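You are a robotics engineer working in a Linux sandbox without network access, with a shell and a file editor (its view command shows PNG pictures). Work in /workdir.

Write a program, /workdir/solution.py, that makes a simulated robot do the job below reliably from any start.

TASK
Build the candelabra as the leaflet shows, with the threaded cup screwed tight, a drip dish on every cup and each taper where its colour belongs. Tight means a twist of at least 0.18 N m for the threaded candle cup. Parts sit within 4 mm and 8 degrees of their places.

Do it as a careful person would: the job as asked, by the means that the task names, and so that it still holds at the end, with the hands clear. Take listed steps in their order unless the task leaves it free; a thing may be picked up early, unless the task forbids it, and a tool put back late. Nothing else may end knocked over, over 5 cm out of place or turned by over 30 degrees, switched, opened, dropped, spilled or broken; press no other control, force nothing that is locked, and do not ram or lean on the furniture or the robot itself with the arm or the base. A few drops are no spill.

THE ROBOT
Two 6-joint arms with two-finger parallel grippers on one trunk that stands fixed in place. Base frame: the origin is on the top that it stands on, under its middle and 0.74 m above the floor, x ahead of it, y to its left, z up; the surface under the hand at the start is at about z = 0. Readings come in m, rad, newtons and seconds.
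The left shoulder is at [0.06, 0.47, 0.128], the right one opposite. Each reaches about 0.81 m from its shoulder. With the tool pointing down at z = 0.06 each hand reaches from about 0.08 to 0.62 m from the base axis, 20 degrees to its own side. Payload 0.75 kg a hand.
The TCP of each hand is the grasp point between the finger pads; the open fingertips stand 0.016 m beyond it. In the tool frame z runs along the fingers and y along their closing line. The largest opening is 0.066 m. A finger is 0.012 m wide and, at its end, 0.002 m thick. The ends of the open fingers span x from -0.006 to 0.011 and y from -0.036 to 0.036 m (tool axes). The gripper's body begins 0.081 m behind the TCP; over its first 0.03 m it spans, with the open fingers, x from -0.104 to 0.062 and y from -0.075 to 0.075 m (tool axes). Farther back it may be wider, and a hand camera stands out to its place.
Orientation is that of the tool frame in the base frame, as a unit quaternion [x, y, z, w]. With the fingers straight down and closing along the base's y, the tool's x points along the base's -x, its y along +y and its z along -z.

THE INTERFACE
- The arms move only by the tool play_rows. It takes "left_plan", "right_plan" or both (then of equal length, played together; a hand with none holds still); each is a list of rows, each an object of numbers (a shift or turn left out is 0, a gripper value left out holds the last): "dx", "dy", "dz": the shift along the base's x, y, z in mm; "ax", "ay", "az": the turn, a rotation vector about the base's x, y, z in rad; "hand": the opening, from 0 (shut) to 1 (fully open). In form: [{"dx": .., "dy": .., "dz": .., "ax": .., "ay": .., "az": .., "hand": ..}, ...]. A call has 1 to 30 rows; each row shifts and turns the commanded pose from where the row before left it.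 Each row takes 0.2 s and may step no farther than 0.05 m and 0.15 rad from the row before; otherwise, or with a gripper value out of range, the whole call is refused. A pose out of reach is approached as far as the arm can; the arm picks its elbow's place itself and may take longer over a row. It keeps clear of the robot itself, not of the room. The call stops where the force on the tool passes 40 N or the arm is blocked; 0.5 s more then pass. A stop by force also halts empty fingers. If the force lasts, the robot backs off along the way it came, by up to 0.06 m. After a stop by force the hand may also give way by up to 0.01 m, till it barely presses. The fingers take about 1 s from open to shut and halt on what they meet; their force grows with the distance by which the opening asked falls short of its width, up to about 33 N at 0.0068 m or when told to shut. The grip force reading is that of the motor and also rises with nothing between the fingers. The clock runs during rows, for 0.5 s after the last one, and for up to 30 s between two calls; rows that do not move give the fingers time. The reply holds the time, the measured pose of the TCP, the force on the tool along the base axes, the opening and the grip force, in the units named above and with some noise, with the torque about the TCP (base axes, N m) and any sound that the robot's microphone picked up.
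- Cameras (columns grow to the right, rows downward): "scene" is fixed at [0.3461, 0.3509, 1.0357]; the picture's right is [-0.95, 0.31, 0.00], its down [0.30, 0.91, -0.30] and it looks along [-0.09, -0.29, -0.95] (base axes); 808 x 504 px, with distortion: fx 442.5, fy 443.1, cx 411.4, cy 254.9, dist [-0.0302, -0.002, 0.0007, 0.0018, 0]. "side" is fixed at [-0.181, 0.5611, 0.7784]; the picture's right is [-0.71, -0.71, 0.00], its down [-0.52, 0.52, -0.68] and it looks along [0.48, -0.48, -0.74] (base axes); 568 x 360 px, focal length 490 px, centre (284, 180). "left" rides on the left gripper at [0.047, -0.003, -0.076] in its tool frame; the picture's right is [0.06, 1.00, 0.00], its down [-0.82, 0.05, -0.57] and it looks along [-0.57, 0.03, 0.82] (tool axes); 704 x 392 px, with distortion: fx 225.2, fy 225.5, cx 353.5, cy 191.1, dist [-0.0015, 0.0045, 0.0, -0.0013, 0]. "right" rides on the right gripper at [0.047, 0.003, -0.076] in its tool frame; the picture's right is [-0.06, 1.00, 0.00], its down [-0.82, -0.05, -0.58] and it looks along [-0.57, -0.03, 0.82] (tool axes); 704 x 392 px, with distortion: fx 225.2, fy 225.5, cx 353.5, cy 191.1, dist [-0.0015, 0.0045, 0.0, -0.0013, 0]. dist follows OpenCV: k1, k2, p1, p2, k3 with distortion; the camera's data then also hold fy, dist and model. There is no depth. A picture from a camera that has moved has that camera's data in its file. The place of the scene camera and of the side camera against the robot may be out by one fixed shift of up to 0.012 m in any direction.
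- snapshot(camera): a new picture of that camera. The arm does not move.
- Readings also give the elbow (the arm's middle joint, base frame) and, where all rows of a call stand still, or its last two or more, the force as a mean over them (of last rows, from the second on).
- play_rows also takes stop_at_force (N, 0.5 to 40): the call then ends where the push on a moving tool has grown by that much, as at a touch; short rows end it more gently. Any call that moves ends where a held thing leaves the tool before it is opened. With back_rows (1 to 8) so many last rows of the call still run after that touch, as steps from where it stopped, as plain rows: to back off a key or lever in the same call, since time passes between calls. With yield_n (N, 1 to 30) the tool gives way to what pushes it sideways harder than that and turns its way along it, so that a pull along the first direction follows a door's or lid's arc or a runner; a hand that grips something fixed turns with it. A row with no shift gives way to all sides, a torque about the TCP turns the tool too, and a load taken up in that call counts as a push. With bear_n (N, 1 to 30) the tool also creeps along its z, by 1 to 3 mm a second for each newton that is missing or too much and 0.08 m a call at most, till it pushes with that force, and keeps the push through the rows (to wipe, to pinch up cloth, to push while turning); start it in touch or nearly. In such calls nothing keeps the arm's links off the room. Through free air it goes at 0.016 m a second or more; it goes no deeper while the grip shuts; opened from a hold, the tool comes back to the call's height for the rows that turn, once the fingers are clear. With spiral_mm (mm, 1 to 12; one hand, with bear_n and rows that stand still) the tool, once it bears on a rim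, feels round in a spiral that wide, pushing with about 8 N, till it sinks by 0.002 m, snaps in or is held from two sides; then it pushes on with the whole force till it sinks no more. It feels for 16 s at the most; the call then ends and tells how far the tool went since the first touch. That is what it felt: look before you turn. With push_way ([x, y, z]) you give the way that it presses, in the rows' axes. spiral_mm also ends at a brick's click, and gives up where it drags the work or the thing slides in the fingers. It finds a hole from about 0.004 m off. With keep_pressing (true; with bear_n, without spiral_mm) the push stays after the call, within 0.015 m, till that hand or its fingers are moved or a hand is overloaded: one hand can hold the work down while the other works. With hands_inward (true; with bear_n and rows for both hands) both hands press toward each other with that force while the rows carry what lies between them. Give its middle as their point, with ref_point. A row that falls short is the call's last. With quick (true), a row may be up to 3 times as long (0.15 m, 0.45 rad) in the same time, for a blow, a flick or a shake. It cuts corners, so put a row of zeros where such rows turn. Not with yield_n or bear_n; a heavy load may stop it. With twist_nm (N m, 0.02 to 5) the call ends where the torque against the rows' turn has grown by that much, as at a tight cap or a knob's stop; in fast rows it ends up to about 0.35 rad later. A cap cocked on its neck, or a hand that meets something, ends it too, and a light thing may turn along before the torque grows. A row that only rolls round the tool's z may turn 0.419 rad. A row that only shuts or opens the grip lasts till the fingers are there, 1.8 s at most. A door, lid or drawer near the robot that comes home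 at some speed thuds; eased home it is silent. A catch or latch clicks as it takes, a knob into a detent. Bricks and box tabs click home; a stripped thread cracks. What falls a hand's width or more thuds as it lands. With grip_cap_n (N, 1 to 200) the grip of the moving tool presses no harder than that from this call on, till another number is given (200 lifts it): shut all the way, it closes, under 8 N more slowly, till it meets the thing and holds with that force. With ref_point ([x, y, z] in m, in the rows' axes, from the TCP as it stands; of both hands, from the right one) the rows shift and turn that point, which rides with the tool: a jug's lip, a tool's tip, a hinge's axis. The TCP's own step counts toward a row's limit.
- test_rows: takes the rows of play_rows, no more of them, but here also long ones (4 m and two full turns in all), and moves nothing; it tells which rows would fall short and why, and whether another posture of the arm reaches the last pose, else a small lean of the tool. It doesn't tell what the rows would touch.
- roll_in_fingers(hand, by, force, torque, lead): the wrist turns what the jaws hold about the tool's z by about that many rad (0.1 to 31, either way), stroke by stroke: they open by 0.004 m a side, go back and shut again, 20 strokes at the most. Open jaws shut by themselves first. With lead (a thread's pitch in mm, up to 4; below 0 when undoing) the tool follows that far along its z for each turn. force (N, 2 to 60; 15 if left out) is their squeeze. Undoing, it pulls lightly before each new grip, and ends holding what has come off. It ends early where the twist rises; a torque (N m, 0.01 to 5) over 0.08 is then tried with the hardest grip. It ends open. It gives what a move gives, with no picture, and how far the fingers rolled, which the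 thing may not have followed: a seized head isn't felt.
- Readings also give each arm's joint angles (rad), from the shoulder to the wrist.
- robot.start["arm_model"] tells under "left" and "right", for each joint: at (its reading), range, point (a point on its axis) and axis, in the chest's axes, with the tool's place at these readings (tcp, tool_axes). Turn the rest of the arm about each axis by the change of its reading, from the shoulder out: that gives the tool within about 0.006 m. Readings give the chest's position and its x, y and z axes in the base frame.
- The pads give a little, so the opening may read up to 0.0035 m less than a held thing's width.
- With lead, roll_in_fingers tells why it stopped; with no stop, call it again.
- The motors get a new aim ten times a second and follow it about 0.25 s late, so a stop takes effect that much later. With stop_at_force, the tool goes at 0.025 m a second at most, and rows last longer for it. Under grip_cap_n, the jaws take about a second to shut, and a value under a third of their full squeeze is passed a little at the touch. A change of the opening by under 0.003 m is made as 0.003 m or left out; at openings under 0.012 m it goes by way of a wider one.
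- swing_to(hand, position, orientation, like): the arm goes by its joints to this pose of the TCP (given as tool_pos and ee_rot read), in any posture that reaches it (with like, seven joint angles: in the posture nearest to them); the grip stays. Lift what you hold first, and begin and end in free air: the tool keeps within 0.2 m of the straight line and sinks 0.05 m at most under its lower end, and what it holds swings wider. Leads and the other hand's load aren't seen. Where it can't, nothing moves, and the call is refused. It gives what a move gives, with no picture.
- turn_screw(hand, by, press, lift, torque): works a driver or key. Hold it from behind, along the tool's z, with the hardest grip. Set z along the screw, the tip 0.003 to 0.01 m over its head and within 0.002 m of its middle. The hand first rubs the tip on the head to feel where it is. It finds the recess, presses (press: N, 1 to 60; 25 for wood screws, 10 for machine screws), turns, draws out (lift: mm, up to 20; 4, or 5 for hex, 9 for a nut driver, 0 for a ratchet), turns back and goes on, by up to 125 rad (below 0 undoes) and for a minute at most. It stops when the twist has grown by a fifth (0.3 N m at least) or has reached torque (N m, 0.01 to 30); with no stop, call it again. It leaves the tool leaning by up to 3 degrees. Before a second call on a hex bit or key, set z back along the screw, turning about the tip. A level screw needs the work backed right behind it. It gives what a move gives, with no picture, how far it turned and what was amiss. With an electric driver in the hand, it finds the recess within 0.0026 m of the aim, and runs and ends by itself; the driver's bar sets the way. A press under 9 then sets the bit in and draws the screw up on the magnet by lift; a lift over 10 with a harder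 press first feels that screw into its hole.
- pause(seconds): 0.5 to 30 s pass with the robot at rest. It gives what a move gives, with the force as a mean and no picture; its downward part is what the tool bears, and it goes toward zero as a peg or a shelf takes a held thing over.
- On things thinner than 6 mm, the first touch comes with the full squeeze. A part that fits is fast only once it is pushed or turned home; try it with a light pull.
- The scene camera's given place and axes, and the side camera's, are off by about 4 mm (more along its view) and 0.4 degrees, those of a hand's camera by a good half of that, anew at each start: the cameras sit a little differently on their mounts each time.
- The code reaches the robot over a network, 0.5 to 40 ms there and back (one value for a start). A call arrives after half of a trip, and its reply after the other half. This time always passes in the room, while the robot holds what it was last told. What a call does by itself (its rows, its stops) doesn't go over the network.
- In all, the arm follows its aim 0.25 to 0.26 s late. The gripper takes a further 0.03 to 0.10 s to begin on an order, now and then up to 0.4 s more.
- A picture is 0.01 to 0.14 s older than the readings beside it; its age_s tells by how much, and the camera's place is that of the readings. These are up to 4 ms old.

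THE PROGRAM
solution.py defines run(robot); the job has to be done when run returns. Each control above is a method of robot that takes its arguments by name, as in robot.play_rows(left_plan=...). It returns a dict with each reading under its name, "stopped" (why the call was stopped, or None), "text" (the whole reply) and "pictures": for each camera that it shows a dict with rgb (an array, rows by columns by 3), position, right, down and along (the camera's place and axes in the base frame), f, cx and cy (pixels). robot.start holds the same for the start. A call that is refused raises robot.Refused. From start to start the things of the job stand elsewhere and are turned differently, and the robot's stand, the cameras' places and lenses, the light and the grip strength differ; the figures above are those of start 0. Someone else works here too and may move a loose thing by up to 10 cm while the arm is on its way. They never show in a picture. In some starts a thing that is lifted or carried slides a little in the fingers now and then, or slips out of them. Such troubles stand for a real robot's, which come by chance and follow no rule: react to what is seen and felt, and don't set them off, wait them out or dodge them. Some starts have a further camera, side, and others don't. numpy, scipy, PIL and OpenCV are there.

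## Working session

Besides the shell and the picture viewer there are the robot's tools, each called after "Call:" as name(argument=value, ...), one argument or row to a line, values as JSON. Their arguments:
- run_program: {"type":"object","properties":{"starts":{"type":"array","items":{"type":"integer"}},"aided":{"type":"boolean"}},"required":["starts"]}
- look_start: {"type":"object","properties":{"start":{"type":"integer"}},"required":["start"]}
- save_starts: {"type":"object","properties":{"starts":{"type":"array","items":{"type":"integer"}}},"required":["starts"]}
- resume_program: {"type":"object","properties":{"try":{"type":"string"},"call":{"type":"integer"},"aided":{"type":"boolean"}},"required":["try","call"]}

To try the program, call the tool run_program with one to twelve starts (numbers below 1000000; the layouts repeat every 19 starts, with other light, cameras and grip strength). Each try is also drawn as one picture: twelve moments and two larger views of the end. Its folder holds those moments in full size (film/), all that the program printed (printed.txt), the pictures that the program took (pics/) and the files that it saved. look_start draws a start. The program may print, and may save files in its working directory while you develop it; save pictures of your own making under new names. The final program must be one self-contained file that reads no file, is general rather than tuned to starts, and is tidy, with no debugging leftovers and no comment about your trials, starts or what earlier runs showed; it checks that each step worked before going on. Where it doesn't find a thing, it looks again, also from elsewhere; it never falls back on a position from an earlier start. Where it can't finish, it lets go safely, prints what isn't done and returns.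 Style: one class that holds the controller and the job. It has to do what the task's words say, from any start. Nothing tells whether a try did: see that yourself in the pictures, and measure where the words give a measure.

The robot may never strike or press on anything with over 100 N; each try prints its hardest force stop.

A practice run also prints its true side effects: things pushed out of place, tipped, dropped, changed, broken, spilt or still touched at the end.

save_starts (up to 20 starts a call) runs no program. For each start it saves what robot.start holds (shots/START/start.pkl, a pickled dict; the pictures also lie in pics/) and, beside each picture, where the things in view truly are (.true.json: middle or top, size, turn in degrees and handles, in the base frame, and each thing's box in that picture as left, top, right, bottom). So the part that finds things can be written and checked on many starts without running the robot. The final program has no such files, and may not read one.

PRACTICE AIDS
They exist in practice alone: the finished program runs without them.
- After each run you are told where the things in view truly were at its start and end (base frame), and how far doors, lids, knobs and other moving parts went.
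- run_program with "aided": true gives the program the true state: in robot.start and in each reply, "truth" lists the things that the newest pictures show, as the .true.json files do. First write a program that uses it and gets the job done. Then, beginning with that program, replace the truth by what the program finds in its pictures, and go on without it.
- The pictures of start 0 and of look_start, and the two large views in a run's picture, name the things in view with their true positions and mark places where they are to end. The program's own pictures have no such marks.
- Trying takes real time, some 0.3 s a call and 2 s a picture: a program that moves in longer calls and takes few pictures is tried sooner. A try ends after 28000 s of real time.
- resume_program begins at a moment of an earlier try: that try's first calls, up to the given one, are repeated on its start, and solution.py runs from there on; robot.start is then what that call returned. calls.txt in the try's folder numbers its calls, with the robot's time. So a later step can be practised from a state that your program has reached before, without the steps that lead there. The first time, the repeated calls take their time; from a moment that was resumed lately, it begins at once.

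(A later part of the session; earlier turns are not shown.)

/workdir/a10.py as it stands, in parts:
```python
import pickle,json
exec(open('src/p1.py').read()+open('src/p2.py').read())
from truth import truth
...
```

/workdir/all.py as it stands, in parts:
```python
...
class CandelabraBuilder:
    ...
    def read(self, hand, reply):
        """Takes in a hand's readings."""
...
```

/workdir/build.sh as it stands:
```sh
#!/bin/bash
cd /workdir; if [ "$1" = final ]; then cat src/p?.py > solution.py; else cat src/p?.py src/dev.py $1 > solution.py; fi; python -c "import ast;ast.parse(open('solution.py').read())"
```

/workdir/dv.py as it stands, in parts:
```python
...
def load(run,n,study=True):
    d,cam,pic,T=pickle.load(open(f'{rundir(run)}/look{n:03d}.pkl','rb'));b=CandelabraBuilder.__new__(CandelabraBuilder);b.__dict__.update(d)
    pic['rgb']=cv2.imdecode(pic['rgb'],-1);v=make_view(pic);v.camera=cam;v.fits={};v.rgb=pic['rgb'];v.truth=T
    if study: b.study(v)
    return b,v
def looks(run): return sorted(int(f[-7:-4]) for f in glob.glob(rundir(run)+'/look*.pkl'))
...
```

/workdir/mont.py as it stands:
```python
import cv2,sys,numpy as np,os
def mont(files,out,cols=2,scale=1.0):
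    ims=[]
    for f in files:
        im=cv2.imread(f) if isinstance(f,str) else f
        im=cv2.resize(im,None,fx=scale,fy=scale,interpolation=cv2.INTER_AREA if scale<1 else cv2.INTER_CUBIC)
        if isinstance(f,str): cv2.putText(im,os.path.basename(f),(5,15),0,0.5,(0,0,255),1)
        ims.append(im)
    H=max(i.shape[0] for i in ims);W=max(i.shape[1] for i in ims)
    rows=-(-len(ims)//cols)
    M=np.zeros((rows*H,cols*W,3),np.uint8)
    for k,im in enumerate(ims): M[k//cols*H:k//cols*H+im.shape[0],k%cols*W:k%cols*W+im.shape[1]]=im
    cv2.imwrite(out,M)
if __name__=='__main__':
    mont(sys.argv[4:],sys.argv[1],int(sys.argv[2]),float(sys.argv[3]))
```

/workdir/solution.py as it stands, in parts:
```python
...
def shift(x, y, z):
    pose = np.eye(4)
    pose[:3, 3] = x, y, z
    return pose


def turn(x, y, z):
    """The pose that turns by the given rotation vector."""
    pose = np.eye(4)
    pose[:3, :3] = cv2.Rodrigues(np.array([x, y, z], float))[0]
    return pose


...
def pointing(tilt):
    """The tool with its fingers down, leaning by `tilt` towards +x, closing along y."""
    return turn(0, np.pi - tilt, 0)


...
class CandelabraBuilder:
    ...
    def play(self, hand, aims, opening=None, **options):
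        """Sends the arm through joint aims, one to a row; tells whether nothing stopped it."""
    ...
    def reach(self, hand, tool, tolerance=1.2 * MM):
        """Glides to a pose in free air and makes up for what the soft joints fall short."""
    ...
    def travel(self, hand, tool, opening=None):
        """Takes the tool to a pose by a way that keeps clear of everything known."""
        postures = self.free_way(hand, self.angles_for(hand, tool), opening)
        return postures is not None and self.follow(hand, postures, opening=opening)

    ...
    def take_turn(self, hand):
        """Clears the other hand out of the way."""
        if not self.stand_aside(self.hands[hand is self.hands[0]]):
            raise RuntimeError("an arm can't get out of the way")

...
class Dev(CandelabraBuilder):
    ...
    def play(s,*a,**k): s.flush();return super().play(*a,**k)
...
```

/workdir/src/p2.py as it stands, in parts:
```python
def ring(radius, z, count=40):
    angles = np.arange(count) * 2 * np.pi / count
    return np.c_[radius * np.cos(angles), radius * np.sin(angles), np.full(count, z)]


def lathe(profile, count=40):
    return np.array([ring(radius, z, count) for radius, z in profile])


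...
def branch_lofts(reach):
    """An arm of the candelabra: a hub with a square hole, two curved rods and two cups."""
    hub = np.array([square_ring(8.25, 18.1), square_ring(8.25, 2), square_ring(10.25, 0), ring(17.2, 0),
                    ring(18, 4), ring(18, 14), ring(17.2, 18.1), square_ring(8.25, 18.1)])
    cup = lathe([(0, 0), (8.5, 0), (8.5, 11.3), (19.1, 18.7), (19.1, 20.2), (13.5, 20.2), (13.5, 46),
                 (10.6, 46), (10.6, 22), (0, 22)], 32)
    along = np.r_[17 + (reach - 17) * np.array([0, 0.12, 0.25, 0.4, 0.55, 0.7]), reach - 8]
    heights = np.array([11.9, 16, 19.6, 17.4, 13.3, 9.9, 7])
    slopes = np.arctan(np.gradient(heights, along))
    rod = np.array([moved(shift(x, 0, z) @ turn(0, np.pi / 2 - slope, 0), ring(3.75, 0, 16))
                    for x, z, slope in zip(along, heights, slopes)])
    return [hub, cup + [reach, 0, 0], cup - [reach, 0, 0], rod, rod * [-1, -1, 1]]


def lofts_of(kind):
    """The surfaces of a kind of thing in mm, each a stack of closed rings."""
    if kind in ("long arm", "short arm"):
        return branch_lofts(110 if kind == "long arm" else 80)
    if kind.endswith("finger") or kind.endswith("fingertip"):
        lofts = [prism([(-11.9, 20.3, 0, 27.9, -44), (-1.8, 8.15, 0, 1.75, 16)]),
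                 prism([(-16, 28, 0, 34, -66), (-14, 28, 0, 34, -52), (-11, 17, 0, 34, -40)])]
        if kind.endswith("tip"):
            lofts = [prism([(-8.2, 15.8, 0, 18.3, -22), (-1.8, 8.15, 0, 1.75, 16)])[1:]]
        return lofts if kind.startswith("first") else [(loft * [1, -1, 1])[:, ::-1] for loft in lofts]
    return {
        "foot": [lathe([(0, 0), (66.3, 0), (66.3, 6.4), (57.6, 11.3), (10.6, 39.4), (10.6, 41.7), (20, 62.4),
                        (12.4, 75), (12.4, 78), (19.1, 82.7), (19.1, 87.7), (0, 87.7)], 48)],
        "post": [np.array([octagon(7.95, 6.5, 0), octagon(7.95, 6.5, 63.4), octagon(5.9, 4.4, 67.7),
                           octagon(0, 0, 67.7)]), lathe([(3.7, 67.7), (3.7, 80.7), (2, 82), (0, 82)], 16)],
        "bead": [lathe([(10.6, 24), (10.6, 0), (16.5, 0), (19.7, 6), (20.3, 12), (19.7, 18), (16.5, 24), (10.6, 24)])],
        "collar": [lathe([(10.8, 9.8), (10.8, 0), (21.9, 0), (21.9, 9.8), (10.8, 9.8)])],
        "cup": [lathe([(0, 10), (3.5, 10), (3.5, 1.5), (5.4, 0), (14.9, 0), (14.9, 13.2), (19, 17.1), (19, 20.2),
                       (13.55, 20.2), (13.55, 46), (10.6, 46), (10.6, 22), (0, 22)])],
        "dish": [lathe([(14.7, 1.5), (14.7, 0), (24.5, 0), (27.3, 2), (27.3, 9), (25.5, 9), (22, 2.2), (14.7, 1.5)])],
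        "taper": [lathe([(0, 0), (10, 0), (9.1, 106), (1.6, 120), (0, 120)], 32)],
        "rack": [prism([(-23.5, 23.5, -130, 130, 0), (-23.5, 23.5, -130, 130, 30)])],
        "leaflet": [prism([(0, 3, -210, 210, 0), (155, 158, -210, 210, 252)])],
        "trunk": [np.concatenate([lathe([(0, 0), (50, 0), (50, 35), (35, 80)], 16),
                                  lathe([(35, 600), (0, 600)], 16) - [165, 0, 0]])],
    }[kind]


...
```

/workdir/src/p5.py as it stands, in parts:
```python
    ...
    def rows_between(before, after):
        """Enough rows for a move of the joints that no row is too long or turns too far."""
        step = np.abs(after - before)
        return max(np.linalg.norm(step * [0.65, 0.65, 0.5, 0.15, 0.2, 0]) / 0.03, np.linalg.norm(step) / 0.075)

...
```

View /workdir/v/a.png

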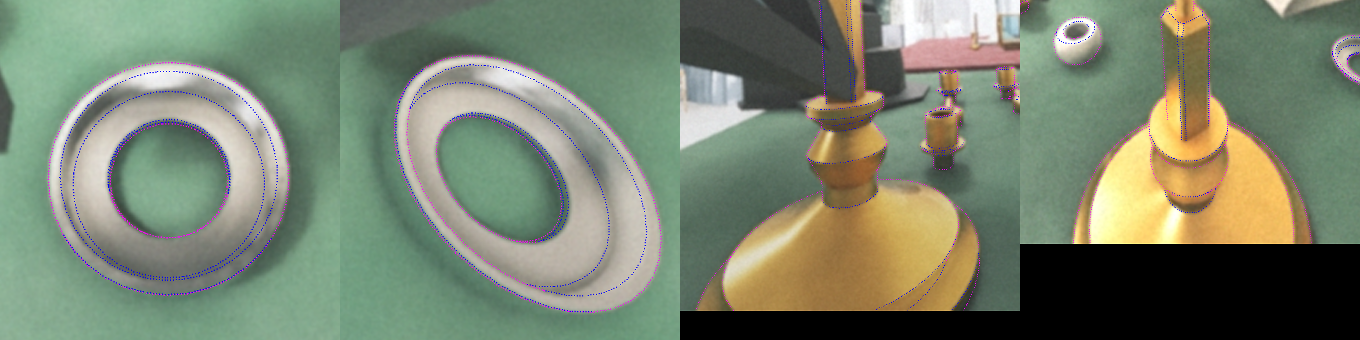

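```bash
cd /workdir && python - <<'EOF'
s=open('src/p2.py').read()
a=s.index('        "foot": [lathe');b=s.index('        "post"')
s=s[:a]+'''        "foot": [lathe([(0, 0), (56, 0), (66.3, 6.2), (56, 12.5), (56, 17.5), (13.8, 37.4), (12.5, 47), (20, 62.2),
                        (12.3, 74.8), (12.3, 77.8), (19.1, 82.5), (19.1, 87.6), (0, 87.6)], 48)],
'''+s[b:]
a=s.index('        "dish": [lathe');b=s.index('        "taper"')
s=s[:a]+'''        "dish": [lathe([(14.6, 1.6), (14.6, 0), (17, 0), (27.3, 8.7), (24.9, 8.7), (23.6, 4.8), (21.8, 2.7),
                        (19.5, 1.7), (14.6, 1.6)])],
'''+s[b:]
s=s.replace('''ring(17.2, 0),
                    ring(18, 4), ring(18, 14), ring(17.2, 18.1)''','''ring(17.2, 0),
                    ring(17.2, 18.1)''')
s=s.replace('(10.8, 9.8), (10.8, 0), (21.9, 0), (21.9, 9.8), (10.8, 9.8)','(10.8, 9.6), (10.8, 0), (21.9, 0), (21.9, 9.6), (10.8, 9.6)')
open('src/p2.py','w').write(s)
s=open('src/p5.py').read()
s=s.replace("/ 0.03, np.linalg.norm(step) / 0.075)","/ 0.04, np.linalg.norm(step) / 0.095)")
open('src/p5.py','w').write(s)
EOF
cat > a18.py <<'EOF'
from dv import *
for n in looks(sys.argv[1]):
    b,v=load(sys.argv[1],n);print(n,v.camera.kind,' '.join('%s%s%.0f'%(t.kind[:3],'+' if v.fits[id(t)].good else '!',v.fits[id(t)].agreement*100) for t in b.things if v.fits.get(id(t))))
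EOF
python a18.py 009; ./build.sh
```

```text
5 scene 
6 side lea+98 foo+88 lon+64 sho!30 tap+95 tap+94 tap+72 tap+100 tap+100 rac+90
8 left lea+100 foo+92 lon+89 sho+89 cup+61 bea+86 col+60
10 left lea+100 foo+85 lon+89 sho+93 cup+79 bea+98 col+71 tap+88 tap+93 tap+93 tap+98 tap+100 rac+77 dis+69 dis+73 dis+86 dis+82
14 right foo+99 tap+82 tap+69 tap!32 rac+71 dis+68 dis+57 dis!17 dis+78
16 right foo+83 lon+82 sho+78 tap+94 tap!5 rac+86 dis+63 dis+72
21 left foo+86 tap+83 tap+98 tap+100 tap+97 tap+100 rac+69 dis+78 dis+68 dis+83 dis+60 dis+84
26 right lea!54 foo+84 lon+88 sho+64 cup+87 bea+93 tap+77 tap+64 dis+71 dis+81 pos+89
```

Call:
run_program(
  starts=[3],
  aided=true,
)

```text
start 3: the program ran to its end; ended at 214 s after 113 calls; force stops 0; side effects: candelabra short is still touched; picture: runs/010_start3/film.png
truly, at the start (base frame, m): candelabra foot middle [0.297, 0.002, 0.085], turned 3.0 degrees; long candelabra arm middle [0.179, 0.248, 0.023], turned 90.0 degrees; china bead middle [0.28, 0.169, 0.012], turned 37.0 degrees; short candelabra arm middle [0.285, 0.327, 0.023], turned 58.0 degrees; china collar middle [0.421, 0.433, 0.005], turned 78.0 degrees; drip dish middle [0.48, 0.027, 0.006], turned 74.0 degrees; blue taper middle [0.42, -0.071, 0.068], turned 0.0 degrees; drip dish middle [0.312, -0.201, 0.006], turned -159.0 degrees; blue taper middle [0.42, -0.227, 0.068], turned 0.0 degrees; drip dish middle [0.594, -0.148, 0.006], turned -112.0 degrees; pink taper middle [0.42, -0.279, 0.068], turned 0.0 degrees; drip dish middle [0.143, -0.089, 0.006], turned -4.0 degrees; pink taper middle [0.42, -0.123, 0.068], turned 0.0 degrees; drip dish middle [0.508, -0.122, 0.006], turned 144.0 degrees; cream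 taper middle [0.42, -0.175, 0.068], turned 0.0 degrees; threaded candle cup middle [0.412, 0.289, 0.019], turned 72.0 degrees
truly, at the end (base frame, m): candelabra foot middle [0.297, 0.002, 0.085], turned 3.0 degrees; long candelabra arm middle [0.297, 0.002, 0.111], turned -176.0 degrees; china bead middle [0.297, 0.003, 0.118], turned -8.0 degrees; short candelabra arm middle [0.249, 0.1, 0.142], turned -86.0 degrees; china collar middle [0.421, 0.433, 0.005], turned 78.0 degrees; drip dish middle [0.48, 0.027, 0.006], turned 74.0 degrees; blue taper middle [0.42, -0.071, 0.068], turned 0.0 degrees; drip dish middle [0.312, -0.201, 0.006], turned -159.0 degrees; blue taper middle [0.42, -0.227, 0.068], turned 0.0 degrees; drip dish middle [0.594, -0.148, 0.006], turned -112.0 degrees; pink taper middle [0.42, -0.279, 0.068], turned 0.0 degrees; drip dish middle [0.143, -0.089, 0.006], turned -4.0 degrees; pink taper middle [0.42, -0.123, 0.068], turned 0.0 degrees; drip dish middle [0.508, -0.122, 0.006], turned 144.0 degrees; cream taper middle [0.42, -0.175, 0.068], turned 0.0 degrees; threaded candle cup middle [0.412, 0.289, 0.019], turned 72.0 degrees
Traceback (most recent call last):
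  File "solution.py", line 1315, in run
    b=Dev(TAP);MAIN(b);b.flush()
               ~~~~^^^
  File "solution.py", line 1320, in MAIN
    def MAIN(b): b.build()
                 ~~~~~~~^^
  File "solution.py", line 1270, in build
    raise RuntimeError("put failed")
RuntimeError: put failed
```

```bash
cd /workdir; cut -c1-150 runs/010_start3/log.txt | tail -n +9 | head -90
```

```text
   look 23 right: lea!44 foo+86 lon+87 sho+81 cup+82 bea+87 tap+72 tap+67 rac+65 dis+59 dis+78 dis+82 pos+92
   look 27 left: foo+100 lon+74 bea+63
   look 32 left: lon+62 sho+79 bea!48
   look 37 left: foo+98 lon+66 bea+61
   look 40 left: foo+92 lon+62 tap+96 tap+69 tap+100 tap+98 rac+57 dis+84 dis+78 dis+75 pos+78
45 120s line [-0.0 0.0 15.3 | 0.8 1.5 -0.4]
   look 45 left: foo+95 lon+66 tap+97 tap+96 tap+98 dis+82 dis+65 dis+74 pos+79
47 122s line [0.7 0.1 -1.7 | 0.1 -0.0 -0.2]
   look 47 left: foo+92 lon+64 tap+98 tap+97 tap+100 dis+81 dis+96 dis+80 pos+86
49 123s line [-0.9 0.5 -2.3 | 0.1 0.1 0.3]
   look 49 left: foo+88 lon+65 tap+100 tap+97 tap+100 dis+75 dis+69 dis+79 pos+83
51 124s line [-0.3 1.4 -1.4 | 0.3 0.2 -0.1]
   look 51 left: foo+90 lon+62 tap+100 tap+89 tap+98 dis+83 dis+100 dis+82 dis+75 pos+84
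53 125s line [0.3 -0.9 3.2 | -0.2 -0.2 -0.1]
   look 53 left: foo+90 lon+64 tap+98 tap+94 tap+98 dis+82 dis+62 dis+78 pos+85
55 127s line [0.9 -2.1 3.7 | -0.7 -0.2 0.1]
   look 55 left: foo+91 lon+64 tap+98 tap+90 tap+98 dis+84 dis+75 dis+79 pos+93
58 130s entered [-0.2 0.8 -6.2 | 0.1 0.0 -0.2]
   look 58 left: foo+87 lon+62 tap+97 tap+84 tap+99 dis+76 dis+100 dis+84 dis+77 pos+83
59 134s down [0.3 0.8 4.4 | -0.6 -0.3 -0.1]
62 137s left [-0.2 0.4 -0.2 | -0.8 0.6 1.1]
62 137s leg bead left 1 0.77
   look 62 left: foo+88 lon+69 tap+81 tap+96 tap+86 tap+98 tap+97 rac+59 dis+80 dis+77 dis+75 dis+80 pos+71
   look 64 left: foo+87 lon+60 bea+86 tap+89 tap+67 tap+96 tap+90 tap+91 rac+71 dis!52 dis!45 dis+64 pos+97
   look 69 left: foo+80 lon!34 bea+81 tap+91 tap!52 tap+95 tap+93 tap+74 rac+84 dis+59 dis+67 dis!48
   look 76 left: foo+75 lon+56 bea+95 tap+90 tap+62 tap+89 tap+91 tap+92 rac+98 dis+85 pos+83
   look 78 left: foo+91 lon+68 bea+94 tap+98 tap+86 tap+100 rac+75 dis+82 dis+69 dis+75 pos+85
81 163s line [-0.6 0.0 17.6 | -0.2 0.0 0.0]
   look 81 left: foo+88 lon+74 bea+97 tap+86 tap+81 tap+98 rac+80 dis+81 dis+65 dis+72 pos+81
83 165s line [-1.3 -0.4 2.1 | -0.2 -0.1 -0.7]
   look 83 left: foo+85 lon+68 bea+96 tap+92 tap+74 tap+100 rac+77 dis+83 dis+57 pos+73
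85 167s line [2.1 0.7 2.0 | -0.1 -0.1 0.2]
   look 85 left: foo+90 lon+55 bea+96 tap+93 tap+73 tap+89 rac+75 dis+82 dis+68 pos+74
87 168s line [-0.1 -0.2 -1.2 | -0.0 -0.1 0.2]
   look 87 left: foo+87 lon+63 bea+96 tap+92 tap+74 tap+100 rac+77 dis+80 dis+70 pos+86
89 170s entered [-1.2 -0.1 -7.6 | 0.0 0.0 -0.0]
   look 89 left: foo+90 lon+60 bea+96 tap+93 tap+73 tap+100 rac+80 dis+78 pos+74
90 173s down [-0.5 0.9 4.6 | -0.2 -0.2 -0.5]
93 176s left [-0.3 0.3 0.1 | -3.1 0.4 0.0]
93 176s leg short arm left 1 0.95
   look 93 left: foo+88 lon+67 bea+82 tap+95 tap+75 tap+93 rac+77 dis+81 dis+84 dis+76 pos+86
   look 95 left: foo+63 lon+64 sho+68 cup+79 bea+82 dis!35 dis!50 pos+71
   look 99 left: foo!49 lon+59 sho+63 cup+85 dis+83 dis+69
   look 105 left: foo+56 lon+65 sho+64 cup+78 bea+76 dis!42
   look 108 left: lea+56 foo+85 lon!45 sho+61 bea+68 pos+78
113 214s Traceback (most recent call last):
  File "solution.py", line 1315, in run
    b=Dev(TAP);MAIN(b);b.flush()
               ~~~~^^^
  File "solution.py", line 1320, in MAIN
    def MAIN(b): b.build()
                 ~~~~~~~^^
  File "solution.py", line 1270, in build
    raise RuntimeError("put failed")
RuntimeError: put failed

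113 214s real 342 cpu 34
```

```bash
cd /workdir && python - <<'EOF'
import pickle
C=pickle.load(open('runs/010_start3/calls.pkl','rb'))
for i,(n,kw,r) in list(enumerate(C,1))[106:]: print(i,n,len(kw.get('left_plan',[])),r.get('left_tool_pos'),r.get('stopped'))
EOF
cat > m2.py <<'EOF'
def MAIN(b):
    rng=np.random.default_rng(1);out=[]
    for h,P in((b.hands[0],shift(.3,.05,.2)@turn(0,0,-1.1)@pointing(.45)),(b.hands[1],shift(.3,.05,.3)@turn(0,0,.7)@pointing(.6))):
        b.take_turn(h);b.travel(h,shift(0,0,.04)@P);b.reach(h,shift(0,0,.04)@P);a0=h.aim.copy();q0=h.angles.copy()
        for name,mask,back,prof in(('w15',[0,0,0,1,1,0],15,[1,0]),('w25',[0,0,0,1,1,0],25,[1,1,0]),('w25s',[0,0,0,1,1,0],25,[1,.66,.33,0]),('all',[1,0,1,1,1,1],15,[1,1,0])):
            mask=np.array(mask)
            for k in range(9):
                t=a0+mask*rng.uniform(-5,5,6)*1e-3
                b.play(h,[t-mask*back*1e-3*f for f in prof]);out.append((h.name,name,t-a0,h.angles-q0))
        for k in range(8):
            t=t+np.array([0,[15,15,-45,-15,45,15,-60,60][k],0,0,0,0])*1e-3
            b.play(h,[t]);out.append((h.name,'sh',t-a0,h.angles-q0))
    pickle.dump(out,open('out.pkl','wb'))
EOF
./build.sh m2.py; wc -l solution.py
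```

```text
107 play_rows 30 [0.2952, 0.0311, 0.1988] None
108 snapshot 0 None None
109 play_rows 6 [0.2841, 0.029, 0.183] None
110 play_rows 5 [0.285, 0.0327, 0.1839] None
111 play_rows 5 [0.2753, 0.047, 0.1825] None
112 play_rows 6 [0.2506, 0.1003, 0.1425] None
113 snapshot 0 None None
1333 solution.py
```

Call:
run_program(
  starts=[3,2],
  aided=true,
)

```text
start 3: the program ran to its end; ended at 123 s after 97 calls; force stops 0; side effects: none; picture: runs/011_start3/film.png
truly, at the start (base frame, m): candelabra foot middle [0.297, 0.002, 0.085], turned 3.0 degrees; long candelabra arm middle [0.179, 0.248, 0.023], turned 90.0 degrees; china bead middle [0.28, 0.169, 0.012], turned 37.0 degrees; short candelabra arm middle [0.285, 0.327, 0.023], turned 58.0 degrees; china collar middle [0.421, 0.433, 0.005], turned 78.0 degrees; drip dish middle [0.48, 0.027, 0.006], turned 74.0 degrees; blue taper middle [0.42, -0.071, 0.068], turned 0.0 degrees; drip dish middle [0.312, -0.201, 0.006], turned -159.0 degrees; blue taper middle [0.42, -0.227, 0.068], turned 0.0 degrees; drip dish middle [0.594, -0.148, 0.006], turned -112.0 degrees; pink taper middle [0.42, -0.279, 0.068], turned 0.0 degrees; drip dish middle [0.143, -0.089, 0.006], turned -4.0 degrees; pink taper middle [0.42, -0.123, 0.068], turned 0.0 degrees; drip dish middle [0.508, -0.122, 0.006], turned 144.0 degrees; cream taper middle [0.42, -0.175, 0.068], turned 0.0 degrees; threaded candle cup middle [0.412, 0.289, 0.019], turned 72.0 degrees
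truly, at the end (base frame, m): candelabra foot middle [0.297, 0.002, 0.085], turned 3.0 degrees; long candelabra arm middle [0.179, 0.248, 0.023], turned 90.0 degrees; china bead middle [0.28, 0.169, 0.012], turned 37.0 degrees; short candelabra arm middle [0.285, 0.327, 0.023], turned 58.0 degrees; china collar middle [0.421, 0.433, 0.005], turned 78.0 degrees; drip dish middle [0.48, 0.027, 0.006], turned 74.0 degrees; blue taper middle [0.42, -0.071, 0.068], turned 0.0 degrees; drip dish middle [0.312, -0.201, 0.006], turned -159.0 degrees; blue taper middle [0.42, -0.227, 0.068], turned 0.0 degrees; drip dish middle [0.594, -0.148, 0.006], turned -112.0 degrees; pink taper middle [0.42, -0.279, 0.068], turned 0.0 degrees; drip dish middle [0.143, -0.089, 0.006], turned -4.0 degrees; pink taper middle [0.42, -0.123, 0.068], turned 0.0 degrees; drip dish middle [0.508, -0.122, 0.006], turned 144.0 degrees; cream taper middle [0.42, -0.175, 0.068], turned 0.0 degrees; threaded candle cup middle [0.412, 0.289, 0.019], turned 72.0 degrees

start 2: the program ran to its end; ended at 127 s after 97 calls; force stops 0; side effects: none; picture: runs/011_start2/film.png
truly, at the start (base frame, m): candelabra foot middle [0.279, 0.058, 0.085], turned 9.0 degrees; long candelabra arm middle [0.303, 0.345, 0.023], turned -4.0 degrees; china bead middle [0.118, 0.264, 0.012], turned -80.0 degrees; short candelabra arm middle [0.411, 0.15, 0.023], turned -92.0 degrees; china collar middle [0.321, 0.477, 0.005], turned -28.0 degrees; drip dish middle [0.333, 0.229, 0.006], turned 40.0 degrees; blue taper middle [0.419, -0.035, 0.068], turned -4.0 degrees; drip dish middle [0.049, -0.13, 0.006], turned 162.0 degrees; blue taper middle [0.407, -0.191, 0.068], turned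 -4.0 degrees; drip dish middle [0.251, -0.178, 0.006], turned -34.0 degrees; pink taper middle [0.403, -0.243, 0.068], turned -4.0 degrees; drip dish middle [0.249, -0.307, 0.006], turned 11.0 degrees; pink taper middle [0.415, -0.087, 0.068], turned -4.0 degrees; drip dish middle [0.153, -0.081, 0.006], turned 87.0 degrees; cream taper middle [0.411, -0.139, 0.068], turned -4.0 degrees; threaded candle cup middle [0.163, 0.175, 0.019], turned -165.0 degrees
truly, at the end (base frame, m): candelabra foot middle [0.279, 0.058, 0.085], turned 9.0 degrees; long candelabra arm middle [0.303, 0.345, 0.023], turned -4.0 degrees; china bead middle [0.118, 0.264, 0.012], turned -80.0 degrees; short candelabra arm middle [0.411, 0.15, 0.023], turned -92.0 degrees; china collar middle [0.321, 0.477, 0.005], turned -28.0 degrees; drip dish middle [0.333, 0.229, 0.006], turned 40.0 degrees; blue taper middle [0.419, -0.035, 0.068], turned -4.0 degrees; drip dish middle [0.049, -0.13, 0.006], turned 162.0 degrees; blue taper middle [0.407, -0.191, 0.068], turned -4.0 degrees; drip dish middle [0.251, -0.178, 0.006], turned -34.0 degrees; pink taper middle [0.403, -0.243, 0.068], turned -4.0 degrees; drip dish middle [0.249, -0.307, 0.006], turned 11.0 degrees; pink taper middle [0.415, -0.087, 0.068], turned -4.0 degrees; drip dish middle [0.153, -0.081, 0.006], turned 87.0 degrees; cream taper middle [0.411, -0.139, 0.068], turned -4.0 degrees; threaded candle cup middle [0.163, 0.175, 0.019], turned -165.0 degrees
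```

```bash
cd /workdir; tail -n1 runs/011*/log.txt; cat > a19.py <<'EOF'
import pickle,glob,numpy as np,sys
f=lambda v:' '.join('%5.1f'%x for x in v)
for d in sorted(glob.glob(f'runs/{sys.argv[1]}*')):
    o=pickle.load(open(d+'/out.pkl','rb'))
    for h in('left','right'):
        for n in dict.fromkeys(e[1] for e in o):
            E=np.array([np.r_[e[2],e[3]] for e in o if e[:2]==(h,n)])*1000
            if n=='sh': print(h,n,'cmd',f(E[:,1]),'got',f(E[:,7]),'others sd',f(E[:,6:].std(0)))
            else: print(h,n,'mean',f((E[:,:6]-E[:,6:])[1:].mean(0)),'sd',f((E[:,:6]-E[:,6:])[1:].std(0)))
EOF
python a19.py 011
```

```text
==> runs/011_start2/log.txt <==
97 127s real 155 cpu 1

==> runs/011_start3/log.txt <==
97 123s real 147 cpu 1
left w15 mean   2.3   6.9 -11.1  -0.3  18.3   4.7 sd   0.7   1.2   2.3   2.3   1.8   1.9
left w25 mean   1.3  10.7 -14.0  -0.0  20.7   6.5 sd   1.3   1.3   1.7   3.1   2.9   1.5
left w25s mean   4.7  14.4 -17.7  -3.3  23.5  10.8 sd   0.7   1.3   2.7   2.2   4.3   1.5
left all mean   9.7  18.4 -21.2  -2.5  26.3  10.9 sd   2.3   1.0   5.5   3.2   4.7   3.3
left sh cmd  15.0  30.0 -15.0 -30.0  15.0  30.0 -30.0  30.0 got -19.5 -17.5 -23.3 -40.0 -30.9 -18.7 -36.4 -18.9 others sd   2.3   8.3   1.9   1.3   2.4   2.8
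right w15 mean   4.5  -4.9 -29.6  -1.9  14.2  -2.1 sd   0.7  14.6  33.2   3.9  16.5   4.6
right w25 mean   4.8   8.7 -70.2  -1.4  36.0  -8.1 sd   0.2   5.6  16.6   2.3   7.8   2.1
right w25s mean   4.3  -6.8  -4.5   1.4   2.6   0.1 sd   0.4   9.2  34.6   2.4  18.1   2.9
right all mean   6.9 -24.7  30.3   2.2 -15.3   7.9 sd   0.9  10.7  26.4   2.3  12.0   4.0
right sh cmd  15.0  30.0 -15.0 -30.0  15.0  30.0 -30.0  30.0 got  22.2  40.5  19.7  -9.8   3.0  25.0  36.6  40.5 others sd   0.8  16.9  33.8   2.4  16.4   5.2
left w15 mean   2.4   5.7  -1.6   0.8   0.7  -0.2 sd   0.6   1.0   1.9   1.4   3.4   1.3
left w25 mean   4.9   9.3  -1.7   1.2   2.7   4.1 sd   0.5   0.9   1.5   2.4   3.4   2.9
left w25s mean   3.0  12.8  -3.2   3.7   3.1   0.5 sd   1.0   1.3   2.3   2.8   3.7   2.1
left all mean   4.9  15.3   0.8   3.2   6.1   2.0 sd   1.8   0.6   3.0   2.7   1.9   3.2
left sh cmd  15.0  30.0 -15.0 -30.0  15.0  30.0 -30.0  30.0 got -15.0 -14.0 -17.0 -32.0 -22.4  -7.7 -31.6 -12.4 others sd   2.8   8.3   1.2   1.7   1.5   3.6
right w15 mean   0.7 -20.7  19.2   7.1  -3.9   3.1 sd   0.5  13.2  30.8   2.6  16.8   3.9
right w25 mean   0.3 -16.3  -6.3   6.1  10.9   0.4 sd   0.5  11.4  35.0   2.4  16.2   5.4
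right w25s mean  -0.5 -18.7  10.6   9.0   1.0   2.8 sd   0.4  15.1  27.2   2.0  12.4   6.5
right all mean   1.4 -26.3   9.6   5.9   3.4   4.4 sd   2.2  10.6  37.8   2.8  20.2   5.7
right sh cmd  15.0  30.0 -15.0 -30.0  15.0  30.0 -30.0  30.0 got  38.4  38.9  59.6  42.8  25.1  21.7  34.5  26.1 others sd   2.1  11.4  49.6   2.5  26.7   6.8
```

```bash
cd /workdir && ls && ls runs && cat build.sh && wc -l src/*.py && cat src/p1.py
```

```text
a1.py
a10.py
a11.py
a12.py
a13.py
a14.py
a15.py
a16.py
a17.py
a18.py
a19.py
a2.py
a3.py
a4.py
a5.py
a6.py
a7.py
a8.py
a9.py
all.py
ba.pkl
ba.py
ba0.pkl
base.py
build.sh
col.pkl
dims.json
dims0.json
dv.py
e1.py
e2.py
e3.py
e4.py
fing.py
k0.py
kin.py
lg.py
m1.py
m2.py
models.py
mont.py
pics
runs
sh1.py
shots
solution.py
src
start0
truth.py
v
vis.py
002_start9
003_start0
004_start0
005_start2
005_start3
006_start2
007_start3
008_start3
009_start3
010_start3
011_start2
011_start3
#!/bin/bash
cd /workdir; if [ "$1" = final ]; then cat src/p?.py > solution.py; else cat src/p?.py src/dev.py $1 > solution.py; fi; python -c "import ast;ast.parse(open('solution.py').read())"
   41 src/dev.py
  160 src/p1.py
  265 src/p2.py
  139 src/p3.py
  249 src/p4.py
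  212 src/p5.py
  254 src/p6.py
 1320 total
"""Builds the candelabra of the leaflet with a two-armed robot.

The parts are found by their colour and outline, and their known shapes are then fitted to the edges
in the pictures.  One Kalman filter holds the poses of the parts together with the errors of the arms
and cameras, so that a hand can be steered by what its own camera sees.
"""
from functools import lru_cache
from types import SimpleNamespace as Record

import cv2
import numpy as np
from scipy.spatial import cKDTree
from scipy.spatial.transform import Rotation

MM = 0.001
DEGREE = np.pi / 180

# The arms: waist, shoulder, elbow, forearm roll, wrist pitch, wrist roll.
UPPER_ARM = np.array([0.0595, 0.0, 0.3])
FOREARM = 0.3
HAND_LENGTH = 0.2
JOINT_LOW = np.array([-2.6, -1.6, 0.5, -2.4, 0.3, -2.9])
JOINT_HIGH = np.array([2.6, 1.15, 2.95, 2.4, 2.1, 2.9])
JOINT_FRICTION = np.array([2, 15, 3, 1, 2, 3]) * 0.001  # rad by which a moving joint trails its aim
FULL_OPENING = 66 * MM
FINGERTIP = 16 * MM
ROW_UNITS = np.array([1000, 1000, 1000, 1, 1, 1])

# Errors of an arm: joint offsets, sag, backlash, a part that wanders with the posture, base and tool.
ARM_SPREAD = 0.001 * np.array([25, 25, 25, 30, 30, 60, 8, 15, 30, 30, 2, 2, 2, 2, 2, 2,
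                               2, 2, 3, 4, 4, 5, 4, 4, 3, 2, 2, 2])
BACKLASH, WANDER, BASE, TOOL = slice(10, 16), slice(16, 22), slice(22, 25), slice(25, 28)

# Colours as stretches between two values of log red/green, log blue/green and log brightness, all
# taken against the green of the table.
COLOURS = {
    "table": [((0.02, 0.01, -0.5), (0.0, 0.0, 0.0)), ((-0.03, -0.02, 0.0), (0.06, 0.03, 0.35))],
    "grey": [((0.19, 0.10, -0.1), (0.26, 0.13, 0.5))],
    "dark": [((0.22, 0.13, -1.2), (0.23, 0.13, -0.3))],
    "white": [((0.25, 0.11, 0.45), (0.26, 0.14, 0.9))],
    "blue": [((0.04, 0.28, 0.1), (0.14, 0.22, 0.0)), ((0.04, 0.27, 0.5), (0.17, 0.19, 0.45))],
    "pink": [((0.64, 0.17, 0.0), (0.38, 0.18, 0.4)), ((0.64, 0.17, 0.2), (0.48, 0.14, -0.2))],
    "cream": [((0.32, 0.0, 0.1), (0.29, 0.07, 0.7))],
    "brass": [((0.52, -0.42, 0.1), (0.3, -0.1, 0.6)), ((0.45, -0.3, -0.2), (0.32, -0.14, -0.1)),
              ((0.48, -0.42, 0.4), (0.3, -0.3, 0.5))],
    "wood": [((0.54, -0.13, 0.0), (0.42, -0.05, -0.3)), ((0.52, -0.14, 0.2), (0.38, -0.06, 0.4))],
}
COLOUR_SPREAD = np.array([0.05, 0.05, 0.22], np.float32)

TABLE = ((-0.07, 0.72), (-0.6, 0.62))  # the stretch of x and of y in which things are looked for
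THINGS = [("leaflet", "white"), ("foot", "brass"), ("long arm", "brass"), ("short arm", "brass"), ("cup", "brass"),
          ("bead", "white"), ("collar", "blue"), ("taper", "pink"), ("taper", "pink"), ("taper", "blue"),
          ("taper", "blue"), ("taper", "cream"), ("rack", "wood"), *[("dish", "grey")] * 5]

# How a part is held: its width there, the heights on its axis at which it may be taken, and how far
# behind the fingertips that place lies (mm).
GRIPS = {"foot": (40, (62,), 10), "long arm": (36, (11,), 7), "short arm": (36, (11,), 7), "bead": (40, (12,), 8),
         "collar": (44, (6.5,), 3.5), "cup": (27, (35,), 9), "dish": (54, (6.5,), 3.5), "taper": (19, (80, 100), 14)}
GRIP_FORCE = 20
HOVER = 60 * MM
TIGHTENING_TORQUE = 0.28


def shift(x, y, z):
    pose = np.eye(4)
    pose[:3, 3] = x, y, z
    return pose


def turn(x, y, z):
    """The pose that turns by the given rotation vector."""
    pose = np.eye(4)
    pose[:3, :3] = cv2.Rodrigues(np.array([x, y, z], float))[0]
    return pose


def inverse(pose):
    return np.linalg.inv(pose)


def moved(pose, points):
    return points @ pose[:3, :3].T + pose[:3, 3]


def nudged(pose, twist):
    """The pose shifted by twist[:3] and turned about its own origin by twist[3:]."""
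    result = turn(*twist[3:]) @ pose
    result[:3, 3] = pose[:3, 3] + twist[:3]
    return result


def difference(pose, other):
    """The twist that nudges `other` into `pose`."""
    rotation = Rotation.from_matrix(pose[:3, :3] @ other[:3, :3].T)
    return np.r_[pose[:3, 3] - other[:3, 3], rotation.as_rotvec()]


def carry(lever):
    """The matrix that moves a twist's point of reference by the lever."""
    matrix = np.eye(6)
    matrix[:3, 3:] = np.cross(lever, np.eye(3))
    return matrix


def both(pose):
    """The matrix that turns both halves of a twist as the pose does."""
    return np.kron(np.eye(2), pose[:3, :3])


def spread(across, up=0.0, tilt=0.0, spin=0.0):
    """Standard deviations of a twist, given in mm and degrees."""
    return np.array([across * MM, across * MM, up * MM, tilt * DEGREE, tilt * DEGREE, spin * DEGREE])


def pointing(tilt):
    """The tool with its fingers down, leaning by `tilt` towards +x, closing along y."""
    return turn(0, np.pi - tilt, 0)


def arm_chain(shoulder, angles):
    """The tool's pose, and a point on and the direction of each joint's axis."""
    waist = turn(0, 0, angles[0])
    elbow = shoulder + moved(waist @ turn(0, angles[1], 0), UPPER_ARM)
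    forearm = waist @ turn(0, angles[1] + angles[2], 0) @ turn(0, 0, angles[3])
    wrist = elbow + FOREARM * forearm[:3, 2]
    tool = forearm @ turn(0, angles[4], 0) @ turn(0, 0, angles[5])
    tool[:3, 3] = wrist + HAND_LENGTH * tool[:3, 2]
    points = np.array([shoulder, shoulder, elbow, wrist, wrist, wrist])
    axes = np.array([waist[:3, 2], waist[:3, 1], waist[:3, 1], forearm[:3, 2], forearm[:3, 1], tool[:3, 2]])
    return tool, points, axes


def arm_jacobian(tool, points, axes):
    return np.vstack([np.cross(axes, tool[:3, 3] - points).T, axes.T])


def arm_angles(shoulder, tool):
    """The joint angles for a pose of the tool; a pose too far away gives the stretched arm."""
    x, y, z = tool[:3, 3] - HAND_LENGTH * tool[:3, 2] - shoulder
    upper, kink = np.hypot(UPPER_ARM[0], UPPER_ARM[2]), np.arctan2(UPPER_ARM[0], UPPER_ARM[2])
    cosine = (x * x + y * y + z * z - upper ** 2 - FOREARM ** 2) / (2 * upper * FOREARM)
    bend = np.arccos(min(max(cosine, -1.0), 1.0))
    waist = np.arctan2(y, x)
    lean = np.arctan2(np.hypot(x, y), z) - np.arctan2(FOREARM * np.sin(bend), upper + FOREARM * np.cos(bend))
    rest = (turn(0, 0, waist) @ turn(0, lean + bend, 0)).T @ tool
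    return np.array([waist, lean - kink, bend + kink, np.arctan2(rest[1, 2], rest[0, 2]),
                     np.arccos(min(max(rest[2, 2], -1.0), 1.0)), np.arctan2(rest[2, 1], -rest[2, 0])])


def gravity_load(tool, points, axes):
    """Rough torques of the links' own weight about shoulder, elbow, forearm roll and wrist pitch."""
    masses = (((points[1] + points[2]) / 2, 0.8, 2), ((points[2] + points[3]) / 2, 0.7, 3),
              (points[3] + 0.08 * tool[:3, 2], 0.9, 6))
    load = np.zeros(6)
    for middle, mass, joints in masses:
        lever = middle - points[:joints]
        load[:joints] += 9.81 * mass * (lever[:, 0] * axes[:joints, 1] - lever[:, 1] * axes[:joints, 0])
    return load[1:5]
```

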